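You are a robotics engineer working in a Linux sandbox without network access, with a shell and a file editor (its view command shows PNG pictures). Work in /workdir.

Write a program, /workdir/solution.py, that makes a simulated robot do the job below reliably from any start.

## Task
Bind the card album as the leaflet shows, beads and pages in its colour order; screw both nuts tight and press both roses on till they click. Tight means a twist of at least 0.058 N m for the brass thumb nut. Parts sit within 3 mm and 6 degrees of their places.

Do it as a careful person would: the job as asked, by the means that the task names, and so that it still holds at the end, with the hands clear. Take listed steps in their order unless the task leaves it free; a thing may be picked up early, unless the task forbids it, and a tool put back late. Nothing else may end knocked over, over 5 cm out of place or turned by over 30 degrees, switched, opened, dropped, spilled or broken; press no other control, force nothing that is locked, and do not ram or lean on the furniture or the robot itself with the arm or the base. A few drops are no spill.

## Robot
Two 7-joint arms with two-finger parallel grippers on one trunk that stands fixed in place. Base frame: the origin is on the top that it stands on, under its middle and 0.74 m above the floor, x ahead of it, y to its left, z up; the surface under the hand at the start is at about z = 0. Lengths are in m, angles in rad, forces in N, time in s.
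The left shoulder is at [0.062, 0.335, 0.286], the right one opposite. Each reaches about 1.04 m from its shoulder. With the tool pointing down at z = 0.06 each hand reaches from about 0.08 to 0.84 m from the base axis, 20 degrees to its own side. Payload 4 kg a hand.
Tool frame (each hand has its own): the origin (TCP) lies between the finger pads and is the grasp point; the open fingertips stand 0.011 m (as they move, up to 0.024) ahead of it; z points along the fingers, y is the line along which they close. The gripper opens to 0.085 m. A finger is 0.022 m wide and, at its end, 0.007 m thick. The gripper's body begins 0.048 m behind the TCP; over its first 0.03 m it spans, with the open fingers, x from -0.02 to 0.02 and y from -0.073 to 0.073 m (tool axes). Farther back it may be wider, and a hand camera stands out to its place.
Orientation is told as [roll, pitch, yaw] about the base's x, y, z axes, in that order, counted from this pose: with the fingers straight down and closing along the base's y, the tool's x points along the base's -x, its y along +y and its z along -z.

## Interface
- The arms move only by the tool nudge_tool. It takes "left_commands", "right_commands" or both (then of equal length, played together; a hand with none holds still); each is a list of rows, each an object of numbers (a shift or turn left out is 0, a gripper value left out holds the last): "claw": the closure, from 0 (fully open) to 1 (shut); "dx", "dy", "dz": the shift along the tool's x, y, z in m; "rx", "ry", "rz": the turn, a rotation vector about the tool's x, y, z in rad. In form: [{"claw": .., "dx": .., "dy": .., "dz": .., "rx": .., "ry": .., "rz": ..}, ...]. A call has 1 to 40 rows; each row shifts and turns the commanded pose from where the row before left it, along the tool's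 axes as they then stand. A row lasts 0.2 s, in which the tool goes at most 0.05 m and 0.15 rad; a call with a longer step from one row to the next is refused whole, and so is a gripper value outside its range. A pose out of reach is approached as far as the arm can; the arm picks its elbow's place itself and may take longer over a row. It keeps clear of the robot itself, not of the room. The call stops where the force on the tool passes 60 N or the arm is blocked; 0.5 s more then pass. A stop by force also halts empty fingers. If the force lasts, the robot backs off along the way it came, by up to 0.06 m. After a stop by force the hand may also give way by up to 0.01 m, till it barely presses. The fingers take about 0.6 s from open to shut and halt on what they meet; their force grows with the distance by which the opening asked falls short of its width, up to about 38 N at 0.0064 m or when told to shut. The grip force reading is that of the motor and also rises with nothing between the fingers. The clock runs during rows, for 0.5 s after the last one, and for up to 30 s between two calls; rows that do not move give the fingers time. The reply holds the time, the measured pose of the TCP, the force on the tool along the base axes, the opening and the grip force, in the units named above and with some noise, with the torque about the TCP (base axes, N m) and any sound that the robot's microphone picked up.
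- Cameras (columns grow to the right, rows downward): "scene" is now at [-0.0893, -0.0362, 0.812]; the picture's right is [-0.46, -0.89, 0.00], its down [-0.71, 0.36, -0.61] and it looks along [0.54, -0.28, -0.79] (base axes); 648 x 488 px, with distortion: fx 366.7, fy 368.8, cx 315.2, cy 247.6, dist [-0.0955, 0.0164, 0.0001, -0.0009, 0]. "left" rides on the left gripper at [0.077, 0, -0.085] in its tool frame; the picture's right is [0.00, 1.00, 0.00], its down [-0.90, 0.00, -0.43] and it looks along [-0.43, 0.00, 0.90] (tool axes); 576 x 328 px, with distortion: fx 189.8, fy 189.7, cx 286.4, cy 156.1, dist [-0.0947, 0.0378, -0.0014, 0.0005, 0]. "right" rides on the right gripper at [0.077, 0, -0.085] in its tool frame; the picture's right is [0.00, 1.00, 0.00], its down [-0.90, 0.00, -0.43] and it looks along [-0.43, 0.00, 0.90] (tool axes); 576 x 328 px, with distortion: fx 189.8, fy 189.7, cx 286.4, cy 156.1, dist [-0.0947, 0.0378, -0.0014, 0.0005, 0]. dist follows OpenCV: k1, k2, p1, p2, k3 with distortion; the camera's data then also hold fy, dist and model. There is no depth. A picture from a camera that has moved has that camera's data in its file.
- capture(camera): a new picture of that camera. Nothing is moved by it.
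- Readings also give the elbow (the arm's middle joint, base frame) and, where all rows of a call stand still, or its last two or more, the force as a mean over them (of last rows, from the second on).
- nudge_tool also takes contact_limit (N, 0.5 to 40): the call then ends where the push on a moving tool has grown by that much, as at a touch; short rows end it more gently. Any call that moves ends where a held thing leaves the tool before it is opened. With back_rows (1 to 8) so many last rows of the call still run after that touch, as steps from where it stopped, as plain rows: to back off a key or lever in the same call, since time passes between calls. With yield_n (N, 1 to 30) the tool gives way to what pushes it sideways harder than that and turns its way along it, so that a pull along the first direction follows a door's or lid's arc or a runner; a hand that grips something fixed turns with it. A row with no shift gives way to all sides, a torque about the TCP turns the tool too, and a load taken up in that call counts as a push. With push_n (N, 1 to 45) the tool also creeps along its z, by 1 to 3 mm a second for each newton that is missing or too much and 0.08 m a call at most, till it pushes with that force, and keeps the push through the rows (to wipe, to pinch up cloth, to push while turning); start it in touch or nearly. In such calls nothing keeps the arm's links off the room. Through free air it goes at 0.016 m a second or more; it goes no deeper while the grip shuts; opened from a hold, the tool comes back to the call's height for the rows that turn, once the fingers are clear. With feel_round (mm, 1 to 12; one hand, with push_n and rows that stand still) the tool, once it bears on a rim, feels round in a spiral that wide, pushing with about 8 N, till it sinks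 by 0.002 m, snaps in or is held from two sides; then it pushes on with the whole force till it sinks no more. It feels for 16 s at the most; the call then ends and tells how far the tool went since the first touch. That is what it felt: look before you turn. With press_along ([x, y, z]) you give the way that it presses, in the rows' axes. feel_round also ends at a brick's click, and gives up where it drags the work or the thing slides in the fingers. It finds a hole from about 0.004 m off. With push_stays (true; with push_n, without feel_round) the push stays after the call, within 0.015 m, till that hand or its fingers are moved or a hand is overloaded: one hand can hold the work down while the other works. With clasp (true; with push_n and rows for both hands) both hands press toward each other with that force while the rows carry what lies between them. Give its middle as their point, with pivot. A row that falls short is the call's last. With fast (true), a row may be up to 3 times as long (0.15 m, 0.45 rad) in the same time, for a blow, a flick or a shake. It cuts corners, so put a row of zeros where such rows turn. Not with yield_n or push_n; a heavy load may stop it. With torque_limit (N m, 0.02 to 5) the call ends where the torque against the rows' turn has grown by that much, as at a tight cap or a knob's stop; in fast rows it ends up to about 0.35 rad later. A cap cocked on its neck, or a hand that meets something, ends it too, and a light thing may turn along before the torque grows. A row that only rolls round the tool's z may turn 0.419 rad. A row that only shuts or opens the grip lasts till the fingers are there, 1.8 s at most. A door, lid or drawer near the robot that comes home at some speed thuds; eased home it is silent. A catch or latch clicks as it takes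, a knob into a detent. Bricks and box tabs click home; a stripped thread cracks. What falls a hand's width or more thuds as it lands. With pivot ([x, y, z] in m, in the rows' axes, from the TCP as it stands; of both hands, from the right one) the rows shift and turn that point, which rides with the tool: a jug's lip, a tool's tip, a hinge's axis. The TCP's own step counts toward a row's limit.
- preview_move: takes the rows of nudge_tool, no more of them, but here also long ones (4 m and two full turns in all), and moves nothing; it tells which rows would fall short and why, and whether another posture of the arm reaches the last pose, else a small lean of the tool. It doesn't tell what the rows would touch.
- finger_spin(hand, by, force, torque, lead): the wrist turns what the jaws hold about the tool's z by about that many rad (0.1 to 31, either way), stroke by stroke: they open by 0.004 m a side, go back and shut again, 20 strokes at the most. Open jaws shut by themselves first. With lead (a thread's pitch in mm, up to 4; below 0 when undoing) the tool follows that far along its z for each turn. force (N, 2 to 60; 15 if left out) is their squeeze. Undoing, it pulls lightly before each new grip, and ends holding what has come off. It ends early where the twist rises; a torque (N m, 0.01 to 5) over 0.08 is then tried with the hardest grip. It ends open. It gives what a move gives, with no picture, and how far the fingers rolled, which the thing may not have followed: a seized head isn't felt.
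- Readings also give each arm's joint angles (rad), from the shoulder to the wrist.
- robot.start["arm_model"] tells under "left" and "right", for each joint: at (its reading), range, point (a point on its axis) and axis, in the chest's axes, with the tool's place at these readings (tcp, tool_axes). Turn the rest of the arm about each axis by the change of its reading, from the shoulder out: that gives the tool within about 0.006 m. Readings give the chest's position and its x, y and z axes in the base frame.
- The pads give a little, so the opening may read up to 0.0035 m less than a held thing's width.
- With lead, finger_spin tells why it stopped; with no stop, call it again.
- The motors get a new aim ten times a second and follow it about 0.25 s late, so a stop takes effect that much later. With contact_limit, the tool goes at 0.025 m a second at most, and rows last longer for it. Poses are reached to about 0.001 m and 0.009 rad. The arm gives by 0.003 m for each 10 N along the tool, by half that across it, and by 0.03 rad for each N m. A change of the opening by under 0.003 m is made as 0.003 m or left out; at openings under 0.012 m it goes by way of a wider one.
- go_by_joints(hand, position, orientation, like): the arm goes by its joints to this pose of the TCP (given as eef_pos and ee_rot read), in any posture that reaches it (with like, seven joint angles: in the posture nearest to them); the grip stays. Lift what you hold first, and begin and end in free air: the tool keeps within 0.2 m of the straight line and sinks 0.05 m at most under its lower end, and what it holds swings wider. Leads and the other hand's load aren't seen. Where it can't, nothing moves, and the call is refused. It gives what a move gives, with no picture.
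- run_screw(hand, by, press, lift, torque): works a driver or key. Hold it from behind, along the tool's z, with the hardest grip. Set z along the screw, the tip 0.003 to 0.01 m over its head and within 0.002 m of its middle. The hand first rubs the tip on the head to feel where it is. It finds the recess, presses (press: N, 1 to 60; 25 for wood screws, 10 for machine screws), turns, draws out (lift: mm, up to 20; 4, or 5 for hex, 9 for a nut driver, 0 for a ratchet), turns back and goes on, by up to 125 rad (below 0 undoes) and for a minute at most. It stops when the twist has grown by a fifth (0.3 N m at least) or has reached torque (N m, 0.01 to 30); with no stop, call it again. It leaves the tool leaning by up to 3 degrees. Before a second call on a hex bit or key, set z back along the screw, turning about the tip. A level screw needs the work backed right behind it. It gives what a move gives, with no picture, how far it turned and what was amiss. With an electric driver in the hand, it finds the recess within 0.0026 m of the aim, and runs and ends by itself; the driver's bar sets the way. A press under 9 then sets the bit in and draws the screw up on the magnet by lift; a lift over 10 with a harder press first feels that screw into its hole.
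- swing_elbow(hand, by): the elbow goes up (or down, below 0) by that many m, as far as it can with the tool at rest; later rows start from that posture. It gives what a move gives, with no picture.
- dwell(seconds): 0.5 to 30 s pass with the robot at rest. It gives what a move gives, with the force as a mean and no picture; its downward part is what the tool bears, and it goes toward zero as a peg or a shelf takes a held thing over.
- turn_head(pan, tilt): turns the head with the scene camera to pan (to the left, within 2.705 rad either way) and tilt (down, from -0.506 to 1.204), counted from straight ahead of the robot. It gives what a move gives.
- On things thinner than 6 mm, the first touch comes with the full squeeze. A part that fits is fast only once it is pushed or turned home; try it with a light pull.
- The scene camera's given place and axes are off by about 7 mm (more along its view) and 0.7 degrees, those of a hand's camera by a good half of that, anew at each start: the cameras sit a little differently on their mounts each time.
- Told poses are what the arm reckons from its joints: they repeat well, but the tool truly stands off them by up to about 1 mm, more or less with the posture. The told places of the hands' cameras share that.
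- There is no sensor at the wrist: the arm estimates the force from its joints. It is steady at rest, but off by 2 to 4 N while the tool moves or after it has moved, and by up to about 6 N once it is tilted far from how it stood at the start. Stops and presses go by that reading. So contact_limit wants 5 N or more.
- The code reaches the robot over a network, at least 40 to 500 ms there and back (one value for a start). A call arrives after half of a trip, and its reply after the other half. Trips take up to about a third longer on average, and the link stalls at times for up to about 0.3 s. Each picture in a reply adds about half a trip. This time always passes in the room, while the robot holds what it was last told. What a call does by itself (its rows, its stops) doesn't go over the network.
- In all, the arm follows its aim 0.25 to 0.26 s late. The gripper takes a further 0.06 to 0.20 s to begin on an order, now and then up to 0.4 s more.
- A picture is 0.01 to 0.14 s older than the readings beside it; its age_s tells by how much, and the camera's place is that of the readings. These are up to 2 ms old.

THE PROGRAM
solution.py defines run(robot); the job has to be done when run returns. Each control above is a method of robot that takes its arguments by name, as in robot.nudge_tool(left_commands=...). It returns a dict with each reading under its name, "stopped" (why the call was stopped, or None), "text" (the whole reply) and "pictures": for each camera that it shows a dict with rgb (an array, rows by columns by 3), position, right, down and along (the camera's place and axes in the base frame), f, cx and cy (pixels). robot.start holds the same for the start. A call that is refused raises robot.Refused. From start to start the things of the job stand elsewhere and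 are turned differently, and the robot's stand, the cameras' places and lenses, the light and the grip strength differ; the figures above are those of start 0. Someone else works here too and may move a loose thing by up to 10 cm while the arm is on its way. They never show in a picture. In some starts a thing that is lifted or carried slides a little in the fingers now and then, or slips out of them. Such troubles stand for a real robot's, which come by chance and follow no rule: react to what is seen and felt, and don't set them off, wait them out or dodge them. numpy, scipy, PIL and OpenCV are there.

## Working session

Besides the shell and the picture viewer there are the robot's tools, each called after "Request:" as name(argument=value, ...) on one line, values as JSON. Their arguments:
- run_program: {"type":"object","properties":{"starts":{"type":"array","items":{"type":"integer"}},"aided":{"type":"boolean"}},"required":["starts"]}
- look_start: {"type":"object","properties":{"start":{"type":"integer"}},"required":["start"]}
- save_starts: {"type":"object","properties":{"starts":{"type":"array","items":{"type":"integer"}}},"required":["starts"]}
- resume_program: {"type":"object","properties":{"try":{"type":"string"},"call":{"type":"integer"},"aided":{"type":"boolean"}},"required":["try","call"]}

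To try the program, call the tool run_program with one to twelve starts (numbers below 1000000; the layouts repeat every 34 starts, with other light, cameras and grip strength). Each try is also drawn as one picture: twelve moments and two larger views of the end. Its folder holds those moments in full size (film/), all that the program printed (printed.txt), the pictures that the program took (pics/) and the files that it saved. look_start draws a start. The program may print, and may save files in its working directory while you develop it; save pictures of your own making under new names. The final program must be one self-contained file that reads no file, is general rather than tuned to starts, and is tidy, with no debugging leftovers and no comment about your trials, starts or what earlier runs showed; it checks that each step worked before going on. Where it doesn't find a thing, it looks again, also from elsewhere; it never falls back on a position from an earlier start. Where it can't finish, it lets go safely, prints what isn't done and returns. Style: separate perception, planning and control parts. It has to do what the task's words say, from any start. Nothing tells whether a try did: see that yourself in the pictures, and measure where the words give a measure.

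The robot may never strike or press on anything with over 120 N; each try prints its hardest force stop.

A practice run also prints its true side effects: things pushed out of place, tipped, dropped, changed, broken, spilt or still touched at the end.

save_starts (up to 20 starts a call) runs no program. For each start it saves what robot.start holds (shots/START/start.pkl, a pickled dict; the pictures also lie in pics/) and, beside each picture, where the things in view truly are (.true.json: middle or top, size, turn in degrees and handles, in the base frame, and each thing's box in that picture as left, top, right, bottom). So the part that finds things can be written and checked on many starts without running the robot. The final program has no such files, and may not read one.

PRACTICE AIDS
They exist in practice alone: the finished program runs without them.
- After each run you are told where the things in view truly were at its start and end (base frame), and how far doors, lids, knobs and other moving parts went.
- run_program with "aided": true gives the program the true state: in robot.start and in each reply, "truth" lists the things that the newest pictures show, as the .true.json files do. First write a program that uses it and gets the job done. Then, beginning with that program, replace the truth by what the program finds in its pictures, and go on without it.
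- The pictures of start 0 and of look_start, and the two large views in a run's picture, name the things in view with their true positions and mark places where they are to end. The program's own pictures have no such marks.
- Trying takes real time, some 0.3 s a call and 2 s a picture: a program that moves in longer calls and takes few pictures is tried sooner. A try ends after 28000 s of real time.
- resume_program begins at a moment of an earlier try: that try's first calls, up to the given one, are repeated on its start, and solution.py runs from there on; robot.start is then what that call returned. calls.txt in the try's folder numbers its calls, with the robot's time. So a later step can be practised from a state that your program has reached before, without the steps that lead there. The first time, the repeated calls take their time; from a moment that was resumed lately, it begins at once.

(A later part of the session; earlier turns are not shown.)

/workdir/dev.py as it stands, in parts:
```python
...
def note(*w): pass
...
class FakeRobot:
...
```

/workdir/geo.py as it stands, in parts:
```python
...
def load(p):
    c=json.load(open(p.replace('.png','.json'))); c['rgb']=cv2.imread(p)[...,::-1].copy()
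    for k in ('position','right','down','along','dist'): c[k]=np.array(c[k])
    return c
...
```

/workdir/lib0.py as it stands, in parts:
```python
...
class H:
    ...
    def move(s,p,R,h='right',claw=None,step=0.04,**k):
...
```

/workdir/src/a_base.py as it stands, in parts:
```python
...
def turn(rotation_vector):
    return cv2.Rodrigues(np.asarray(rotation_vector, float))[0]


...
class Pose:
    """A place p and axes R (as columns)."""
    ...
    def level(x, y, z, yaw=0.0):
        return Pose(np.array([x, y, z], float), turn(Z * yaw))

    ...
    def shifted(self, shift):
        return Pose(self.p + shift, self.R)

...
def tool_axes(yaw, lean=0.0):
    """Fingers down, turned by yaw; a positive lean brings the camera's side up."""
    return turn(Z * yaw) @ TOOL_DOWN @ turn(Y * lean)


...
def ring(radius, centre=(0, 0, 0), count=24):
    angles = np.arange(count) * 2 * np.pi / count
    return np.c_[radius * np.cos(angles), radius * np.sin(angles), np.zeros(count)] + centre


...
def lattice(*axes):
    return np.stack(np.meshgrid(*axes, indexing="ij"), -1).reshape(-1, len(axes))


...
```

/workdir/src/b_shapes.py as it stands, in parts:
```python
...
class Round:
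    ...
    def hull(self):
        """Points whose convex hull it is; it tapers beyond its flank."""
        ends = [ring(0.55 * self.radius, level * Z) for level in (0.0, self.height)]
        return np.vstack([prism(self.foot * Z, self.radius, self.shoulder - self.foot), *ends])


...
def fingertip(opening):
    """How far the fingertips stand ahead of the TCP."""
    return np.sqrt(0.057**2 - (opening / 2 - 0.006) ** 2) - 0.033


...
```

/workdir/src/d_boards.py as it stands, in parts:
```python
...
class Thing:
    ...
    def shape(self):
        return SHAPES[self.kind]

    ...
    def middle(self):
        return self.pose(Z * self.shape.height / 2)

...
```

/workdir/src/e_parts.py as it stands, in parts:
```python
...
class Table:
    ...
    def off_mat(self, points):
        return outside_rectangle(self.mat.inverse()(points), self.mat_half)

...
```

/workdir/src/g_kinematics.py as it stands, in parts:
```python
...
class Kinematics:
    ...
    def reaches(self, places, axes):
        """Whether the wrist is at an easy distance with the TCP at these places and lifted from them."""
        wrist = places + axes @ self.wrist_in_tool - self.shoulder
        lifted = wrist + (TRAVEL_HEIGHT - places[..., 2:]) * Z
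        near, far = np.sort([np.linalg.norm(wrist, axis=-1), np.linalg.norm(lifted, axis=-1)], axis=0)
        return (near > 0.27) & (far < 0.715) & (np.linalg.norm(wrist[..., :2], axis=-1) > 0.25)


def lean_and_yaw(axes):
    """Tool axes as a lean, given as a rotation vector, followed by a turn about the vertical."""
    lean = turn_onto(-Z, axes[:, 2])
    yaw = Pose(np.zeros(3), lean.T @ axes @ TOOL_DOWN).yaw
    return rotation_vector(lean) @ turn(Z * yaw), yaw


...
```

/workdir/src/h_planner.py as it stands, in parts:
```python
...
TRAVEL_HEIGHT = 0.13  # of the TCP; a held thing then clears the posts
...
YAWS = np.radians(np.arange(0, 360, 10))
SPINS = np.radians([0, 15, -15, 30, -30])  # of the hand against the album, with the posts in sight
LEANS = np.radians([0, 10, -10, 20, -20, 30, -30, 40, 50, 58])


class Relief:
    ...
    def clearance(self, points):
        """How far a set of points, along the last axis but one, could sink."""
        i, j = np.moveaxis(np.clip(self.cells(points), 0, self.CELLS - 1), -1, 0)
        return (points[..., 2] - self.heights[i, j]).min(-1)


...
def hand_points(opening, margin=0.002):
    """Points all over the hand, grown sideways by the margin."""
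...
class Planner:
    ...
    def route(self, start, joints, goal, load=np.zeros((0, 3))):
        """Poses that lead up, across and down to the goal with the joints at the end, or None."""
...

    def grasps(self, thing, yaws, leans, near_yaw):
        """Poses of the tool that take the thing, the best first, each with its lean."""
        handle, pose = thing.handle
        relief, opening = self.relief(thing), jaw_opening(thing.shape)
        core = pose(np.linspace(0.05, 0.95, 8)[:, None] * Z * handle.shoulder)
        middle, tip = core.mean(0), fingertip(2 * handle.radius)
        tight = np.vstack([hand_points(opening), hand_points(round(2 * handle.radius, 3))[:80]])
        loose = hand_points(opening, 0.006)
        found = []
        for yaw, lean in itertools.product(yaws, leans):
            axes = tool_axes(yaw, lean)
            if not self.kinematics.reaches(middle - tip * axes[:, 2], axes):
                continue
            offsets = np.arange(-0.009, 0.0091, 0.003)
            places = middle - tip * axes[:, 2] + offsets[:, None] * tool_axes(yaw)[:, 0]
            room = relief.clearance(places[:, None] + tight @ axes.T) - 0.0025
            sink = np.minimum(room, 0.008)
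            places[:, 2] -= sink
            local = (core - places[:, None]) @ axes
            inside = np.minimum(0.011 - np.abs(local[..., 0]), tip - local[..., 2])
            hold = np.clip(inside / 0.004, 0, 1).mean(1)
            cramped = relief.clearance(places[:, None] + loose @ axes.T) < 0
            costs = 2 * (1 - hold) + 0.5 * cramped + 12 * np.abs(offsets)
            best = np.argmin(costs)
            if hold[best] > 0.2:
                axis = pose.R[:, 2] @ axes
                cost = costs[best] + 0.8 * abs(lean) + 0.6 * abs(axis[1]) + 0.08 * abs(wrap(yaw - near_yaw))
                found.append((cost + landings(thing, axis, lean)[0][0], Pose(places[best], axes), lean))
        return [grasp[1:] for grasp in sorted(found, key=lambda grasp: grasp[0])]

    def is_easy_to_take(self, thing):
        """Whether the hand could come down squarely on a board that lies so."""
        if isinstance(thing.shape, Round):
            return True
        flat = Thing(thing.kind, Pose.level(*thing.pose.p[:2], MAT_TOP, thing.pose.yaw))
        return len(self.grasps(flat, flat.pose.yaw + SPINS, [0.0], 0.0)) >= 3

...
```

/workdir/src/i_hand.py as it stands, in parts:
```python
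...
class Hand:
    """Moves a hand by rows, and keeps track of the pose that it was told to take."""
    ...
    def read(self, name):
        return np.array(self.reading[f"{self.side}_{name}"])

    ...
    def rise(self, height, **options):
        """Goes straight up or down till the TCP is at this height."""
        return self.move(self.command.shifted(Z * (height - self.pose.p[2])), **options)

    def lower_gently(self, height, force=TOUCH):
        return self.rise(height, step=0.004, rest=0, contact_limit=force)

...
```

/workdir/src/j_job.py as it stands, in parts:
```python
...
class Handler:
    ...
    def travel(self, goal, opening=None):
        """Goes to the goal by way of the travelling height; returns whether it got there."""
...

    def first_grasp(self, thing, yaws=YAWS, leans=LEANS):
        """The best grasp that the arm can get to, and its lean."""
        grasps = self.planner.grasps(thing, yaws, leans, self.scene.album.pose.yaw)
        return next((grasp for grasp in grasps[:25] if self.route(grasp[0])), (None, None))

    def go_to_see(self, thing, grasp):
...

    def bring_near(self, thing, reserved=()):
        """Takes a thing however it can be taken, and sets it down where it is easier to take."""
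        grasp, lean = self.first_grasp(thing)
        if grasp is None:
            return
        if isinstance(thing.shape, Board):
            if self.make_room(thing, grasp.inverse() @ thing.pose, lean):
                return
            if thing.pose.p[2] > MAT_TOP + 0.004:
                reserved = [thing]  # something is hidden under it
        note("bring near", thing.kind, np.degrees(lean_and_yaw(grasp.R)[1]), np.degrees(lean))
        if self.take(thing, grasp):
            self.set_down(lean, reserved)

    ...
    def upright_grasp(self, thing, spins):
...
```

```bash
cd /workdir && cat > t29.py <<'E'
from dev import *
D=pickle.load(open('layouts.pkl','rb'))
def layout(L,k=0):
    n,st,reading=D[L][k]; st={a:dec(x) for a,x in st.items()}
    b=object.__new__(Binder); b.hand=Hand(FakeRobot(reading),'right'); b.hand.command=st['command']; b.kinematics=st['kin']; b.scene=st['scene']; b.planner=Planner(b.kinematics,b.scene); b.held=None; b.steps=st['steps']; b.random=np.random.default_rng(); b.name=n
    return b
if __name__=='__main__':
  for L in map(int,sys.argv[1:]):
    b=layout(L); out=[]
    for t in list(b.scene.loose):
        if isinstance(t.shape,Round):
            if b.upright_grasp(t,SPINS): continue
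        elif b.upright_grasp(t,SPINS): continue
        G=b.planner.grasps(t,YAWS,LEANS,0.0); first=next((i for i,g in enumerate(G[:25]) if b.route(g[0])),None)
        out.append('%s%s(%.3f,%.3f) off%.0f n=%d first=%s'%('!! ' if first is None else '',t.kind,*t.middle[:2],b.scene.table.off_mat(t.middle)*1e3,len(G),first))
    print(L,b.name,' | '.join(out),flush=True)
E
(python t29.py $(seq 0 16) > a.txt &  python t29.py $(seq 17 33) > b.txt; wait); cat a.txt b.txt; python - <<'E'
import json
for t in json.load(open('/workdir/shots/3/pics/000_scene.true.json'))['things']:
    if 'bead' not in t['name'] and 'page' not in t['name']: print(t)
E
```

```text
0 014_start204 yellow page(0.281,-0.136) off-70 n=114 first=0 | green page(0.803,-0.091) off-69 n=55 first=0 | purple page(0.890,-0.298) off-18 n=26 first=0 | blue page(0.269,-0.329) off-48 n=126 first=0 | white bead(0.794,-0.363) off-14 n=110 first=0 | pink bead(0.674,-0.384) off7 n=17 first=0 | nut(0.615,-0.024) off-2 n=189 first=0 | !! pink bead(0.423,-0.021) off1 n=0 first=None
1 023_start477 blue page(0.294,-0.299) off-81 n=102 first=0 | purple page(0.902,-0.282) off-6 n=53 first=0 | green page(0.890,-0.061) off-19 n=12 first=0 | white bead(0.397,-0.382) off2 n=2 first=0 | white bead(0.690,-0.386) off6 n=13 first=0 | pink bead(0.454,-0.387) off7 n=18 first=0
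2 019_start342 purple page(0.882,-0.279) off-40 n=56 first=0 | blue page(0.273,-0.282) off-51 n=128 first=0 | green page(0.887,-0.107) off-33 n=26 first=0 | pink bead(0.352,-0.384) off-1 n=229 first=0 | !! pink bead(0.349,-0.024) off2 n=0 first=None | pink bead(0.448,-0.014) off10 n=21 first=0
3 020_start411 green page(0.853,-0.123) off-100 n=40 first=0 | blue page(0.260,-0.278) off-2 n=120 first=0 | purple page(0.879,-0.303) off-77 n=38 first=0 | !! nut(0.860,0.066) off89 n=0 first=None
4 025_start548 green page(0.828,-0.108) off-75 n=34 first=0 | purple page(0.893,-0.279) off-12 n=58 first=0 | blue page(0.280,-0.275) off-75 n=168 first=0 | white bead(0.274,-0.373) off-7 n=125 first=0 | pink bead(0.372,-0.023) off-2 n=215 first=0 | white bead(0.851,-0.016) off-3 n=26 first=0 | !! pink bead(0.791,-0.375) off2 n=0 first=None | white bead(0.455,-0.390) off13 n=22 first=0
5 019_start345 purple page(0.835,-0.275) off-74 n=38 first=0 | green page(0.863,-0.101) off-46 n=51 first=0 | pink bead(0.410,-0.381) off3 n=2 first=0 | !! rose(0.734,-0.383) off4 n=0 first=None
6 024_start482 purple page(0.835,-0.240) off-74 n=62 first=0 | blue page(0.231,-0.276) off-22 n=121 first=0 | green page(0.887,-0.061) off-22 n=28 first=0 | pink bead(0.800,-0.374) off-5 n=108 first=0 | nut(0.732,-0.096) off-76 n=139 first=0 | pink bead(0.704,-0.013) off6 n=5 first=0
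7 022_start483 purple page(0.830,-0.278) off-75 n=52 first=0 | blue page(0.215,-0.319) off-11 n=58 first=0 | green page(0.876,-0.071) off-31 n=15 first=0 | !! white bead(0.825,-0.387) off4 n=0 first=None | nut(0.728,-0.058) off-36 n=121 first=0 | white bead(0.463,-0.391) off14 n=83 first=0
8 022_start484 purple page(0.879,-0.220) off-30 n=56 first=0 | blue page(0.199,-0.314) off10 n=66 first=0 | green page(0.899,-0.054) off-10 n=15 first=0 | pink bead(0.292,-0.371) off-9 n=139 first=0
9 022_start485 purple page(0.850,-0.251) off-58 n=68 first=0 | blue page(0.203,-0.279) off7 n=63 first=0 | green page(0.839,-0.091) off-70 n=37 first=0 | nut(0.720,-0.049) off-28 n=117 first=0 | !! pink bead(0.424,-0.018) off3 n=0 first=None
10 022_start486 purple page(0.889,-0.260) off-29 n=26 first=0 | blue page(0.268,-0.312) off-51 n=128 first=0 | green page(0.889,-0.071) off-33 n=33 first=0 | !! nut(0.767,-0.027) off1 n=0 first=None | pink bead(0.729,-0.384) off-1 n=207 first=0
11 018_start317 purple page(0.824,-0.271) off-75 n=56 first=0 | green page(0.808,-0.085) off-69 n=37 first=0 | blue page(0.290,-0.341) off-52 n=144 first=0 | pink bead(0.847,-0.359) off-16 n=61 first=0 | rose(0.720,-0.388) off8 n=3 first=0 | pink bead(0.647,-0.387) off5 n=6 first=0 | white bead(0.432,-0.387) off-2 n=281 first=0
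12 025_start556 purple page(0.897,-0.289) off-14 n=40 first=0 | green page(0.839,-0.084) off-57 n=66 first=0 | pink bead(0.270,-0.361) off-15 n=113 first=0 | nut(0.738,-0.057) off-32 n=111 first=0 | white bead(0.780,-0.334) off-51 n=120 first=0
13 019_start353 purple page(0.848,-0.252) off-61 n=37 first=0 | blue page(0.210,-0.296) off-0 n=93 first=0 | green page(0.901,-0.068) off-8 n=14 first=0 | pink bead(0.795,-0.376) off-3 n=117 first=0 | !! rose(0.687,-0.382) off4 n=0 first=None
14 025_start558 purple page(0.865,-0.293) off-41 n=35 first=0 | blue page(0.213,-0.321) off-9 n=53 first=0 | green page(0.867,-0.077) off-44 n=15 first=0 | rose(0.450,-0.383) off7 n=2 first=0
15 025_start559 purple page(0.834,-0.276) off-75 n=52 first=0 | blue page(0.228,-0.295) off-19 n=60 first=0 | green page(0.887,-0.082) off-21 n=18 first=0 | pink bead(0.791,-0.364) off-14 n=114 first=0 | white bead(0.749,-0.172) off-151 n=133 first=0
16 022_start492 green page(0.874,-0.116) off-41 n=22 first=0 | purple page(0.835,-0.287) off-75 n=51 first=0 | blue page(0.248,-0.320) off-41 n=95 first=0 | pink bead(0.356,-0.388) off10 n=48 first=0 | white bead(0.406,-0.391) off12 n=61 first=0 | rose(0.824,-0.381) off-10 n=48 first=0
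17 022_start493 purple page(0.826,-0.300) off-80 n=110 first=0 | blue page(0.231,-0.280) off-22 n=82 first=0 | green page(0.898,-0.078) off-11 n=10 first=0
18 018_start324 green page(0.836,-0.114) off-75 n=30 first=0 | blue page(0.269,-0.257) off-59 n=130 first=0 | purple page(0.870,-0.297) off-40 n=31 first=0 | rose(0.367,-0.387) off7 n=2 first=0 | pink bead(0.296,-0.359) off-21 n=148 first=0 | pink bead(0.383,-0.011) off10 n=11 first=0 | nut(0.736,-0.146) off-125 n=150 first=0 | pink bead(0.706,-0.035) off-14 n=99 first=0
19 019_start359 green page(0.836,-0.115) off-73 n=31 first=0 | purple page(0.855,-0.281) off-54 n=86 first=0 | blue page(0.277,-0.296) off-67 n=158 first=0 | pink bead(0.840,-0.366) off-12 n=67 first=0 | white bead(0.892,-0.031) off-10 n=8 first=0 | rose(0.435,-0.387) off8 n=12 first=0 | nut(0.592,-0.023) off-2 n=176 first=0
20 025_start564 purple page(0.903,-0.263) off-7 n=51 first=0 | green page(0.883,-0.093) off-27 n=37 first=0 | blue page(0.240,-0.330) off-31 n=100 first=0 | pink bead(0.283,-0.204) off-73 n=160 first=0 | pink bead(0.356,-0.388) off9 n=48 first=0 | nut(0.723,-0.023) off-2 n=93 first=0 | pink bead(0.785,-0.366) off-12 n=117 first=0
21 019_start361 purple page(0.896,-0.253) off-12 n=31 first=0 | green page(0.843,-0.082) off-61 n=30 first=0 | blue page(0.205,-0.295) off5 n=86 first=1 | pink bead(0.260,-0.180) off-51 n=158 first=0 | white bead(0.382,-0.376) off-2 n=263 first=0 | nut(0.723,-0.124) off-103 n=146 first=0 | rose(0.678,-0.385) off6 n=2 first=0
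22 019_start362 purple page(0.838,-0.278) off-75 n=45 first=0 | blue page(0.207,-0.281) off6 n=98 first=0 | green page(0.889,-0.119) off-25 n=36 first=0 | white bead(0.397,-0.375) off-3 n=265 first=0 | nut(0.743,-0.042) off-19 n=101 first=0
23 022_start499 green page(0.848,-0.096) off-61 n=59 first=0 | blue page(0.274,-0.294) off-65 n=130 first=0 | purple page(0.862,-0.298) off-46 n=35 first=0 | nut(0.729,-0.044) off-22 n=115 first=0
24 025_start568 purple page(0.835,-0.275) off-74 n=51 first=0 | green page(0.848,-0.096) off-61 n=63 first=0 | blue page(0.198,-0.322) off12 n=86 first=0 | rose(0.313,-0.369) off-9 n=114 first=0 | pink bead(0.852,-0.362) off-16 n=60 first=0 | white bead(0.764,-0.364) off-14 n=137 first=0 | nut(0.509,-0.020) off1 n=7 first=0
25 025_start569 purple page(0.839,-0.275) off-74 n=45 first=0 | green page(0.895,-0.079) off-19 n=12 first=0 | pink bead(0.264,-0.006) off10 n=29 first=0 | rose(0.318,-0.381) off5 n=2 first=0 | pink bead(0.316,-0.011) off5 n=2 first=0 | pink bead(0.801,-0.376) off-4 n=112 first=0
26 019_start366 purple page(0.902,-0.274) off-9 n=24 first=0 | blue page(0.256,-0.297) off-44 n=141 first=0 | green page(0.892,-0.074) off-14 n=37 first=0 | pink bead(0.371,-0.024) off-1 n=213 first=0 | pink bead(0.324,-0.025) off-1 n=227 first=0 | white bead(0.782,-0.349) off-20 n=121 first=0 | pink bead(0.718,-0.368) off-3 n=220 first=0 | white bead(0.676,-0.372) off-0 n=263 first=0
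27 018_start333 purple page(0.848,-0.282) off-74 n=38 first=0 | green page(0.894,-0.112) off-29 n=14 first=0 | blue page(0.277,-0.343) off-41 n=103 first=0 | pink bead(0.335,-0.026) off-0 n=230 first=0 | nut(0.780,-0.038) off-10 n=71 first=0
28 019_start368 purple page(0.866,-0.301) off-32 n=29 first=0 | blue page(0.242,-0.339) off-39 n=90 first=0 | green page(0.877,-0.064) off-24 n=13 first=0 | pink bead(0.462,-0.379) off-2 n=301 first=0
29 019_start369 purple page(0.834,-0.275) off-73 n=52 first=0 | blue page(0.208,-0.284) off3 n=92 first=0 | green page(0.864,-0.087) off-43 n=28 first=0 | rose(0.868,-0.362) off-16 n=4 first=0
30 025_start574 green page(0.835,-0.116) off-73 n=30 first=0 | purple page(0.904,-0.279) off-4 n=28 first=0 | pink bead(0.376,-0.383) off4 n=7 first=0
31 014_start201 purple page(0.779,-0.239) off-42 n=114 first=0 | blue page(0.196,-0.281) off-74 n=96 first=0 | green page(0.798,-0.053) off-21 n=85 first=0 | white bead(0.191,-0.373) off-11 n=60 first=0 | rose(0.317,-0.337) off-45 n=114 first=0 | white bead(0.303,-0.266) off-117 n=156 first=0 | nut(0.670,-0.014) off6 n=7 first=0 | pink bead(0.783,-0.360) off-17 n=117 first=0 | pink bead(0.433,-0.012) off12 n=19 first=0 | white bead(0.630,-0.376) off-3 n=289 first=0
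32 025_start576 green page(0.872,-0.126) off-38 n=25 first=0 | blue page(0.266,-0.298) off-55 n=98 first=0 | purple page(0.905,-0.299) off-5 n=34 first=0 | nut(0.706,-0.068) off-47 n=132 first=0
33 025_start577 purple page(0.835,-0.281) off-74 n=51 first=0 | blue page(0.232,-0.275) off-22 n=94 first=0 | green page(0.909,-0.106) off-3 n=34 first=0 | pink bead(0.312,-0.374) off-1 n=159 first=0 | pink bead(0.760,-0.383) off-1 n=187 first=1 | !! pink bead(0.689,-0.022) off2 n=0 first=None
{'name': 'album back cover', 'centre': [0.61, -0.15, 0.044], 'size': [0.125, 0.12, 0.077], 'yaw': 0.0, 'tilt': 0, 'foot_top_z': [0.006, 0.083], 'box': [287, 211, 334, 249]}
{'name': 'album front cover', 'centre': [0.615, -0.333, 0.013], 'size': [0.125, 0.12, 0.014], 'yaw': -163.0, 'tilt': 0, 'foot_top_z': [0.006, 0.02], 'box': [341, 198, 395, 239]}
```

```bash
cd /workdir && cat src/c_view.py src/d_boards.py
```

```text
# ======================================================================================
# Perception: pictures and edge fits
# ======================================================================================

EDGE_CONTRAST = 10.0  # grey levels a pixel from which an edge counts in full
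SHADES = {"mat": (-0.34, -0.22), "wood": (0.18, -0.30), "paper": (0.05, -0.17), "cover": (0.55, 0.09),
          "green page": (-0.20, -0.28), "blue page": (-0.19, 0.19), "yellow page": (0.17, -0.76),
          "purple page": (0.31, 0.33)}


def chroma(rgb):
    """Red and blue against green, which shadows hardly change."""
    logs = np.log(rgb + 6)
    return logs[..., ::2] - logs[..., 1:2]


def colour_gains(views):
    """The factors that take the colour cast out of pictures that show much of the green mat."""
    shades = np.vstack([chroma(view.rgb[(view.clear > 0) & (view.rgb[..., 1] > 35)][::7]) for view in views])
    red, blue = SHADES["mat"] - np.median(shades[(shades[:, 0] < -0.05) & (shades[:, 1] < 0.15)], 0)
    return np.exp([red, 0.0, blue]).astype(np.float32)


class View:
    """A picture of the hand camera, with the hand as it stood."""

    def __init__(self, picture, tool, opening, mount, gains):
        self.rgb = picture["rgb"].astype(np.float32) * gains
        self.focal = np.array([picture["f"], picture.get("fy", picture["f"])])
        self.middle = np.array([picture["cx"], picture["cy"]])
        self.distortion = np.array(picture.get("dist", np.zeros(5)), float)
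        axes = np.column_stack([picture[name] for name in ("right", "down", "along")])
        self.told = Pose(np.array(picture["position"]), axes)
        self.remount(mount)
        self.tool = tool
        smooth = cv2.GaussianBlur(self.rgb, (0, 0), 0.6)
        du, dv = (cv2.Sobel(smooth, cv2.CV_32F, *order, scale=0.125) for order in ((1, 0), (0, 1)))
        self.structure = np.dstack([(du * du).sum(2), (du * dv).sum(2), (dv * dv).sum(2)])
        self.clear = np.ones(self.rgb.shape[:2], np.uint8)
        self.clear = self.without([tool(lattice(*np.linspace(low - 0.001, high + 0.001, 4).T))
                                   for low, high in finger_boxes(opening)]).clear

    def remount(self, mount):
        """Corrects the told place of the camera by a shift and turn in its own axes."""
        self.camera = self.told @ Pose(mount[:3], turn(mount[3:]))

    def without(self, bodies):
        """This view less the pixels that show these convex bodies, each a set of points."""
        view = copy.copy(self)
        view.clear = self.clear.copy()
        for points in bodies:
            pixels = np.clip(self.project(points), -3000, 3000)
            cv2.fillConvexPoly(view.clear, cv2.convexHull(np.round(pixels).astype(np.int32)), 0)
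        return view

    def silhouette(self, bodies):
        """The mask of the pixels that show these convex bodies."""
        return self.clear > self.without(bodies).clear

    def project(self, points):
        local = (points - self.camera.p.astype(points.dtype)) @ self.camera.R.astype(points.dtype)
        x, y = np.moveaxis(local[..., :2] / np.maximum(local[..., 2:], 1e-3), -1, 0)
        k1, k2, p1, p2, k3 = self.distortion.tolist()
        r2 = np.minimum(x * x + y * y, 4.0)
        scale = 1 + r2 * (k1 + r2 * (k2 + r2 * k3)) + 2 * np.clip(p1 * y + p2 * x, -0.05, 0.05)
        return np.stack([x * scale + p2 * r2, y * scale + p1 * r2], -1) * self.focal + self.middle

    def sample(self, image, pixels):
        flat = pixels.reshape(-1, pixels.shape[-2], 2).astype(np.float32)
        values = cv2.remap(image, flat, None, cv2.INTER_LINEAR)
        return values.reshape(pixels.shape[:-1] + image.shape[2:])

    def sees(self, points):
        return self.sample(self.clear, self.project(points)) > 0

    def colours(self, points):
        return self.sample(self.rgb, self.project(points))

    def outline(self, shape, pose):
        """The edges of a shape that are in view: its own points, their pixels and normals."""
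        points, tangents = shape.edges(pose.inverse()(self.camera.p))
        pixels = self.project(pose(points))
        along = unit(self.project(pose(points + 1e-4 * tangents)) - pixels + 1e-9)
        seen = self.sample(self.clear, pixels) > 0
        return points[seen], pixels[seen], along[seen] @ [[0, -1], [1, 0]], seen.mean()

    def edge_support(self, pixels, normals):
        """From 0 to 1, how plainly the picture has an edge across each normal."""
        uu, uv, vv = np.moveaxis(self.sample(self.structure, pixels), -1, 0)
        a, b = np.moveaxis(normals, -1, 0)
        across = np.maximum(uu * a * a + 2 * uv * a * b + vv * b * b, 0)
        strength = np.sqrt(across)
        return strength / np.hypot(strength, EDGE_CONTRAST) * (across / (uu + vv + 1e-3)) ** 2

    def nearest_edges(self, pixels, normals, reach):
        """The offset of the best edge along each normal, and a weight for it."""
        steps = np.arange(-reach - 1, reach + 1.01, 0.5)
        profile = self.sample(self.rgb, pixels[:, None] + steps[:, None] * normals[:, None])
        slope = np.linalg.norm(profile[:, 2:] - profile[:, :-2], axis=2)
        before, here, after = slope[:, :-2], slope[:, 1:-1], slope[:, 2:]
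        steps = steps[2:-2]
        peaks = here * (here >= before) * (here > after)
        best = (np.sqrt(peaks) * np.exp(-0.5 * (steps / reach) ** 2)).argmax(1)
        before, here, after, peak = (a[np.arange(len(best)), best] for a in (before, here, after, peaks))
        refinement = 0.25 * (before - after) / np.minimum(before - 2 * here + after, -1e-3)
        return steps[best] + np.clip(refinement, -0.25, 0.25), peak / np.hypot(peak, 2 * EDGE_CONTRAST)


class EdgeMatch:
    """The edges of a shape at a pose, each paired with the nearest one in a picture."""

    def __init__(self, view, shape, pose, reach):
        self.view, self.tolerance = view, 0.4 * reach
        self.points, pixels, self.normals, _ = view.outline(shape, pose)
        offsets, self.weights = view.nearest_edges(pixels, self.normals, reach) if len(pixels) else ([], [])
        self.targets = pixels + np.reshape(offsets, (-1, 1)) * self.normals

    def misfit(self, pose):
        """The distances between the pairs, and weights that fade for stray edges."""
        error = ((self.view.project(pose(self.points)) - self.targets) * self.normals).sum(1) / self.tolerance
        return np.array([error, self.weights / (1 + error**2) ** 2])


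def solve(residuals, spread, start):
    """Gauss-Newton steps from start, for unknowns expected within their spread of zero."""
    x, nudges = start.copy(), 1e-3 * np.diag(spread)
    for _ in range(4):
        error, weight = residuals(x)
        slopes = np.array([residuals(x + nudge)[0] - error for nudge in nudges]) * 1e3
        step = np.linalg.solve((slopes * weight) @ slopes.T + np.eye(len(x)),
                               (slopes * weight) @ error + x / spread)
        x -= step * spread
    return x


def slack(shift, rise, tilt, spin):
    return np.array([shift, shift, rise, tilt, tilt, spin]) + 1e-6


def fit_pose(views, shape, guess, spread, reaches=(4, 2, 1.5)):
    """The pose near the guess at which the shape's edges lie on those of the pictures."""
    step = np.zeros(6)
    for reach in reaches:
        matches = [EdgeMatch(view, shape, guess.adjusted(step), reach) for view in views]
        step = solve(lambda x: np.hstack([match.misfit(guess.adjusted(x)) for match in matches]), spread, step)
    return guess.adjusted(step)


def support(views, shape, pose):
    """From 0 to 1, how well the pictures bear out the shape at this pose."""
    outlines = [(view, *view.outline(shape, pose)[1:3]) for view in views]
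    values = [view.edge_support(pixels, normals) for view, pixels, normals in outlines if len(pixels)]
    return np.concatenate(values).mean() if values else 0.0


# ======================================================================================
# Perception: boards, and the camera's place on the hand
# ======================================================================================

WORK_AREA = np.array([[0.08, -0.46], [1.04, 0.08]])


@dataclass(eq=False)
class Thing:
    kind: str
    pose: Pose
    score: float = 1.0

    @property
    def shape(self):
        return SHAPES[self.kind]

    @property
    def handle(self):
        """The round piece that the fingers take, and its pose."""
        if isinstance(self.shape, Round):
            return self.shape, self.pose
        return KNOB, self.pose @ Pose(BUTTON + self.shape.height * Z)

    @property
    def middle(self):
        return self.pose(Z * self.shape.height / 2)

    def bodies(self, margin):
        """Convex bodies that together enclose it, each a set of points; the first is the handle."""
        if isinstance(self.shape, Round):
            return [self.pose(prism(np.zeros(3), self.shape.radius + margin, self.shape.height))]
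        top, tiles = self.shape.height, 1 if self.pose.tilt < 0.03 else 8
        xs, ys = (np.linspace(-half, half, tiles + 1) for half in BOARD_HALF + margin)
        bodies = [prism(BUTTON, BUTTON_RADIUS + margin, top + BUTTON_HEIGHT)]
        bodies += [lattice(xs[i:i + 2], ys[j:j + 2], [0, top]) for i in range(tiles) for j in range(tiles)]
        if self.kind == "back cover":
            bodies += [prism(post, POST_RADIUS + margin, POST_TOP) for post in POSTS]
        if self.kind == "front cover":
            bodies += [prism(stud, STUD_RADIUS + margin, top + STUD_HEIGHT) for stud in STUDS]
        return [self.pose(body) for body in bodies]


class GroundMap:
    """A picture laid out flat on a level plane; rows run along x, columns along y."""

    def __init__(self, view, height, cell, steepest=1.0):
        camera = view.camera.p
        radius = (camera[2] - height) * np.tan(steepest)
        low, high = np.clip([camera[:2] - radius, camera[:2] + radius], *WORK_AREA)
        xs, ys = (np.arange(a, max(b, a + 2 * cell), cell) for a, b in zip(low, high))
        self.eye, self.cell = camera, cell
        self.points = lattice(xs, ys, [height]).reshape(len(xs), len(ys), 3).astype(np.float32)
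        pixels = view.project(self.points)
        self.rgb = view.sample(view.rgb, pixels)
        self.seen = (view.sample(view.clear, pixels) > 0) & (
            np.linalg.norm(self.points[..., :2] - camera[:2], axis=-1) < radius)

    def behind(self, bodies):
        """The mask of the cells in which these convex bodies, each a set of points, would show."""
        mask = np.zeros(self.seen.shape, np.uint8)
        origin = self.points[0, 0]
        for points in bodies:
            rays = points - self.eye
            flat = self.eye + rays * (origin[2] - self.eye[2]) / np.minimum(rays[:, 2:], -0.01)
            cells = np.round((flat - origin)[:, [1, 0]] / self.cell).astype(np.int32)
            cv2.fillConvexPoly(mask, cv2.convexHull(cells), 1)
        return mask > 0


def peaks(score, least, apart):
    """The indices of the local maxima over a least score, the best first."""
    found = np.argwhere((score >= cv2.dilate(score, np.ones((apart, apart)))) & (score > least))
    return [tuple(index) for index in found[np.argsort(-score[tuple(found.T)])]]


def square_candidates(view, height, cell=0.002):
    """Level poses, up to quarter turns, at which edges form a square of a board's size."""
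    ground = GroundMap(view, height, cell, steepest=1.15)
    dx, dy = (cv2.Sobel(ground.rgb, cv2.CV_32F, *order, scale=0.125) for order in ((0, 1), (1, 0)))
    seen = cv2.erode(ground.seen.astype(np.uint8), np.ones((3, 3)), borderValue=0) > 0
    energy = (dx * dx + dy * dy).sum(2) + 1e-3
    half, size = BOARD_HALF.mean() / cell, int(np.linalg.norm(BOARD_HALF) / cell) + 2
    yaws = np.radians(np.arange(0, 90, 3))
    scores = np.zeros((len(yaws),) + seen.shape, np.float32)
    for score, yaw in zip(scores, yaws):
        for angle in (yaw, yaw + np.pi / 2):
            c, s = np.cos(angle), np.sin(angle)
            across = ((c * dx + s * dy) ** 2).sum(2)
            edge = np.sqrt(across / (across + EDGE_CONTRAST**2)) * (across / energy) ** 4
            edge = np.where(seen, cv2.dilate(edge.astype(np.float32), np.ones((2, 2))) - 0.3, 0)
            sides = lattice([-half, half], np.linspace(-half, half, 80)) @ [[c, s], [-s, c]]
            kernel = np.zeros((2 * size + 1,) * 2, np.float32)
            np.add.at(kernel, tuple(np.round(sides + size).astype(int).T), 0.5 / len(sides))
            score += cv2.filter2D(edge.astype(np.float32), -1, kernel, borderType=cv2.BORDER_CONSTANT)
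    return [Pose.level(*ground.points[index], yaws[scores[:, index[0], index[1]].argmax()])
            for index in peaks(scores.max(0), 0.15, 15)[:8]]


def best_shift(view, shape, pose, shifts):
    """Of the given shifts of a pose, the one that the picture bears out best, with its score."""
    points, _, normals, share = view.outline(shape, pose)
    if share < 0.4:
        return 0.0, pose
    scores = view.edge_support(view.project(pose(points) + shifts[:, None]), normals).mean(1)
    return scores.max(), pose.shifted(shifts[scores.argmax()])


def boards_by_margin(view, pose):
    """Which boards have a margin of the colour seen at this pose."""
    points = pose(lattice(np.linspace(-0.058, -0.036, 4), np.linspace(-0.054, 0.054, 16), [PAGE.height]))
    seen = view.sees(points)
    if seen.sum() < 8:
        return []
    shade = chroma(np.median(view.colours(points)[seen], 0))
    name = min(SHADES, key=lambda name: np.linalg.norm(shade - SHADES[name]))
    return [kind for kind in SHAPES if kind.endswith(name) and np.linalg.norm(shade - SHADES[name]) < 0.25]


def fit_board(view, board):
    """A board with its tilt; one side of it may rest on another thing."""
    shape, eye, seen = board.shape, view.camera.p, board.pose
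    corners = lattice(*zip(-BOARD_HALF, BOARD_HALF), [0.0])
    shifts = lattice(*[np.linspace(-0.009, 0.009, 13)] * 2, [0.0])
    guesses = []
    for way, tilt in itertools.product(ring(1.0, count=12), (0.06, 0.12, 0.18, 0.25)):
        axes = turn(Z * seen.yaw) @ turn(way * tilt)
        place = along_ray(eye, seen.p, MAT_TOP - (corners @ axes[2]).min())
        guesses.append(best_shift(view, shape, Pose(place, axes), shifts))
    poses = [fit_pose([view], shape, seen, slack(0.003, 0.001, 0.03, 0.03))]
    poses += [fit_pose([view], shape, pose, slack(0.003, 0.002, 0.03, 0.03), (3, 2, 1.5))
              for _, pose in sorted(guesses, key=lambda guess: -guess[0])[:3]]
    fits = [Thing(board.kind, pose, support([view], shape, pose)) for pose in poses]
    return max(fits, key=lambda fit: fit.score + 0.02 * (fit is fits[0]))


def find_boards(view, ground=MAT_TOP, least=0.62):
    """The pages and covers in a picture that lie about level at this height, with a score of at least so much."""
    shifts = lattice(*[np.linspace(-0.009, 0.009, 13)] * 2, [0.0])
    boards = []
    for square in square_candidates(view, ground + PAGE.height):
        guesses = []
        for quarter in range(4):
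            pose = square.at_height(ground) @ Pose.level(0, 0, 0, quarter * np.pi / 2)
            for kind in boards_by_margin(view, pose):
                guesses.append((*best_shift(view, SHAPES[kind], pose, shifts), kind))
        guesses.sort(key=lambda guess: -guess[0])
        for score, pose, kind in guesses[:3]:
            if score > max(0.3, 0.7 * guesses[0][0]):
                pose = fit_pose([view], SHAPES[kind], pose, slack(0.005, 0.003, 0.03, 0.05), (3, 2))
                boards.append(Thing(kind, pose, support([view], SHAPES[kind], pose)))
    return distinct([board for board in boards if board.score > least], 0.07)


def distinct(things, apart):
    """Of things that stand at one place, only the best."""
    kept = []
    for thing in sorted(things, key=lambda thing: -thing.score):
        if all(np.linalg.norm((thing.middle - other.middle)[:2]) > apart for other in kept):
            kept.append(thing)
    return kept


def calibrate(views):
    """Corrects the camera's place in pictures of the mat; returns the correction and the boards."""
    sightings = [(view, board) for view in views for board in find_boards(view)]
    if not sightings:
        return np.zeros(6), []
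    seen_from = [view.camera.inverse() @ board.pose for view, board in sightings]
    mount = calibrate_mount(sightings)
    for view in views:
        view.remount(mount)
    boards = distinct([Thing(board.kind, view.camera @ pose, board.score - steepness(view, board.middle))
                       for (view, board), pose in zip(sightings, seen_from)], 0.05)
    for board in boards:
        board.pose = fit_pose([view for view, seen in sightings if nearest(boards, seen.middle) is board], board.shape,
                              Pose.level(*board.pose.p[:2], MAT_TOP, board.pose.yaw),
                              slack(0.003, 0.0002, 0.002, 0.02), (3, 2, 1.5))
    return mount, boards


def calibrate_mount(sightings):
    """The camera's error of place that makes all sightings (view, board) of each board agree."""
    boards = distinct([board for _, board in sightings], 0.02)
    owners = [int(np.argmin([np.linalg.norm(board.pose.p - other.pose.p) for other in boards]))
              for _, board in sightings]
    spread = np.r_[0.004, 0.004, 0.007, [0.007] * 3, np.tile(slack(0.01, 0.0003, 0.003, 0.03), len(boards))]
    for index, board in enumerate(boards):
        if board.kind.endswith("page"):
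            spread[6 * index + 8:6 * index + 11] = 0.001, 0.03, 0.03

    def poses(x):
        for view, _ in sightings:
            view.remount(x[:6])
        level = [Pose.level(*board.pose.p[:2], MAT_TOP, board.pose.yaw) for board in boards]
        placed = [pose.adjusted(step) for pose, step in zip(level, x[6:].reshape(-1, 6))]
        return [placed[owner] for owner in owners]

    matches = [EdgeMatch(view, board.shape, board.pose, 1.5) for view, board in sightings]
    x = np.zeros(len(spread))
    for tolerance in (20.0, 3.0, 0.8):
        for match in matches:
            match.tolerance = tolerance
        x = solve(lambda x: np.hstack([match.misfit(pose) for match, pose in zip(matches, poses(x))]), spread, x)
    return x[:6]
```

```bash
cd /workdir && cp -r src src_025 && python - <<'E'
import re
p='src/h_planner.py'; s=open(p).read()
s=s.replace('''LEANS = np.radians([0, 10, -10, 20, -20, 30, -30, 40, 50, 58])
''','''LEANS = np.radians([0, 10, -10, 20, -20, 30, -30, 40, 50, 58])
SIDE_LEANS = np.radians([0, 15, -15, 30, -30, 40, -40, 45, -45, 50, -50])
''')
s=s.replace('''    def grasps(self, thing, yaws, leans, near_yaw):
        """Poses of the tool that take the thing, the best first, each with its lean."""
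        handle, pose = thing.handle
''','''    def grasps(self, thing, yaws, leans, near_yaw, barely=False):
        """Poses of the tool that take the thing, if barely then by the very tips; the best first, with their leans."""
        handle, pose = thing.handle
        spare, least_hold = (0.0005, 0.05) if barely else (0.0025, 0.2)
''')
s=s.replace("tight @ axes.T) - 0.0025\n","tight @ axes.T) - spare\n")
s=s.replace('''            best = np.argmin(costs)
            if hold[best] > 0.2:
''','''            best = np.argmin(np.where(hold > least_hold, costs, np.inf))
            if hold[best] > least_hold:
''')
s=s.replace('''    def is_easy_to_take(self, thing):''','''    def slides(self, part):
        """Shifts that slide a round part over free ground to where it can be taken, the best first."""
        table, relief = self.scene.table, self.relief(part)
        ground = table.ground(part.middle)
        foot = ring(part.shape.radius + 0.003, part.middle * [1, 1, 0] + ground * Z)
        found = []
        for way, length in itertools.product(ring(1.0, count=24), (0.04, 0.06, 0.08, 0.1)):
            path = foot + np.linspace(0.01, length, 10)[:, None, None] * way
            if (relief.clearance(path).min() > -0.001 and np.all(table.ground(path) == ground)
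                    and path[..., 1].min() > table.right_edge + 0.005):
                moved = Thing(part.kind, Pose.level(*path[-1].mean(0)))
                grasps = self.grasps(moved, YAWS, LEANS, 0.0)
                found += [(100 * length - min(len(grasps), 30), way * length)] if grasps else []
        return [shift for _, shift in sorted(found, key=lambda slide: slide[0])]

    def presses(self, part, shift):
        """Poses of the shut hand with a fingertip on the part, from which it can go by the shift; upright first."""
        relief, hand = self.relief(part), hand_points(0.0)
        top = np.r_[part.middle[:2], part.pose(part.shape.hull())[:, 2].max()]
        tips = lattice([0.0], [-0.007, 0.007], [fingertip(0.0)])
        for lean, yaw in itertools.product(SIDE_LEANS, np.radians(np.arange(0, 360, 4))):
            axes = tool_axes(yaw) @ turn(X * lean)
            tip = min(tips @ axes.T, key=lambda tip: tip[2])
            places = top - tip + np.linspace(0, 1, 6)[:, None] * shift
            if (self.kinematics.reaches(places, axes).all()
                    and relief.clearance(places[:, None] + hand @ axes.T).min() > 0.003):
                yield Pose(places[0], axes)

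    def is_easy_to_take(self, thing):''')
open(p,'w').write(s)
p='src/j_job.py'; s=open(p).read()
s=s.replace('''        grasps = self.planner.grasps(thing, yaws, leans, self.scene.album.pose.yaw)
        return next((grasp for grasp in grasps[:25] if self.route(grasp[0])), (None, None))
''','''        grasps = self.planner.grasps(thing, yaws, leans, self.scene.album.pose.yaw, barely)
        return next((grasp for grasp in grasps[:25] + grasps[25::8] if self.route(grasp[0])), (None, None))
''').replace("def first_grasp(self, thing, yaws=YAWS, leans=LEANS):","def first_grasp(self, thing, yaws=YAWS, leans=LEANS, barely=False):")
s=s.replace('''        grasp, lean = self.first_grasp(thing)
        if grasp is None:
            return
        if isinstance(thing.shape, Board):
''','''        grasp, lean = self.first_grasp(thing)
        if grasp is None:
            grasp, lean = self.first_grasp(thing, barely=True)
        if grasp is None:
            if isinstance(thing.shape, Round):
                self.slide(thing)
            return
        if isinstance(thing.shape, Board):
''')
s=s.replace('''    def bring_near(self, thing, reserved=()):''','''    def slide(self, part):
        """Draws a part that the fingers can't get round to a better place, with a fingertip on its top."""
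        hand, above = self.hand, 0.015 * Z
        press, shift = next(((press, shift) for shift in self.planner.slides(part)
                             for press in self.planner.presses(part, shift) if self.route(press)), (None, None))
        if press and self.travel(press.shifted(above), 0.0):
            note("slide", part.kind, shift, np.degrees(lean_and_yaw(press.R)[0]), np.degrees(lean_and_yaw(press.R)[1]))
            if hand.lower_gently(press.p[2] - 0.005):
                note("touched", (hand.pose.p - press.p) * 1e3, hand.read("wrist_force"))
                hand.rise(hand.pose.p[2] - 0.0015)
                note("pressing", (hand.pose.p - press.p) * 1e3, hand.read("wrist_force"))
                hand.move(hand.command.shifted(shift), step=0.004, contact_limit=20.0)
                note("slid", (hand.pose.p - press.p) * 1e3, hand.read("wrist_force"))
                part.pose, part.score = part.pose.shifted((hand.pose.p - press.p) * [1, 1, 0]), 0.0
            hand.rise(TRAVEL_HEIGHT)

    def bring_near(self, thing, reserved=()):''')
open(p,'w').write(s)
E
cat > t30.py <<'E'
from t29 import *
for k in (0,1):
  for xy in ((.86,.075),(.8585,.0748),(.862,.0763)):
    b=layout(3,k); print(b.scene.leaflet.p,b.scene.leaflet.yaw)
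    b.scene.loose=[t for t in b.scene.loose if t.kind=='rose']
    t=Thing('nut',Pose.level(*xy,0)); b.scene.loose.append(t); t0=time.time()
    print(b.first_grasp(t,barely=True))
    S=b.planner.slides(t); print(len(S),time.time()-t0)
    for s in S[:6]:
        m=Thing('nut',t.pose.shifted(s)); P=list(b.planner.presses(t,s))
        print('  ',s,len(b.planner.grasps(m,YAWS,LEANS,0)),len(P),[(int(np.degrees(lean_and_yaw(p.R)[1])),int(np.degrees(lean_and_yaw(p.R)[0][0])),bool(b.route(p))) for p in P[:5]])
E
python t30.py
```

```text
[0.5861 0.0171 0.    ] -0.05795331249084335
(None, None)
16 2.030017614364624
   [ 0.04   -0.0693  0.    ] 7 0 []
   [ 0.0566 -0.0566  0.    ] 6 0 []
   [-0.   -0.06  0.  ] 3 0 []
   [ 0.0155 -0.058   0.    ] 2 0 []
   [ 0.0207 -0.0773  0.    ] 4 0 []
   [ 0.03  -0.052  0.   ] 2 0 []
[0.5861 0.0171 0.    ] -0.05795331249084335
(None, None)
15 2.035372257232666
   [ 0.04   -0.0693  0.    ] 7 0 []
   [ 0.0566 -0.0566  0.    ] 6 0 []
   [-0.   -0.06  0.  ] 3 0 []
   [-0.   -0.08  0.  ] 4 0 []
   [ 0.0155 -0.058   0.    ] 2 0 []
   [ 0.0207 -0.0773  0.    ] 4 0 []
[0.5861 0.0171 0.    ] -0.05795331249084335
(None, None)
17 2.0319156646728516
   [ 0.04   -0.0693  0.    ] 8 0 []
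   [ 0.0566 -0.0566  0.    ] 6 0 []
   [-0.   -0.08  0.  ] 5 0 []
   [ 0.0155 -0.058   0.    ] 3 0 []
   [-0.   -0.06  0.  ] 2 0 []
   [ 0.0207 -0.0773  0.    ] 4 0 []
[0.5862 0.0175 0.    ] -0.059999999999999984
(None, None)
16 2.0225701332092285
   [ 0.04   -0.0693  0.    ] 7 0 []
   [ 0.0566 -0.0566  0.    ] 6 0 []
   [-0.   -0.06  0.  ] 3 0 []
   [-0.   -0.08  0.  ] 4 0 []
   [ 0.0155 -0.058   0.    ] 2 0 []
   [ 0.0207 -0.0773  0.    ] 4 0 []
[0.5862 0.0175 0.    ] -0.059999999999999984
(None, None)
15 2.070098638534546
   [ 0.04   -0.0693  0.    ] 7 0 []
   [ 0.0566 -0.0566  0.    ] 6 0 []
   [-0.   -0.06  0.  ] 3 0 []
   [-0.   -0.08  0.  ] 4 0 []
   [ 0.0155 -0.058   0.    ] 2 0 []
   [ 0.0207 -0.0773  0.    ] 4 0 []
[0.5862 0.0175 0.    ] -0.059999999999999984
(None, None)
17 1.707341194152832
   [ 0.04   -0.0693  0.    ] 8 0 []
   [ 0.0707 -0.0707  0.    ] 9 0 []
   [ 0.0207 -0.0773  0.    ] 6 0 []
   [-0.   -0.08  0.  ] 5 0 []
   [ 0.0566 -0.0566  0.    ] 5 0 []
   [-0.   -0.06  0.  ] 2 0 []
```

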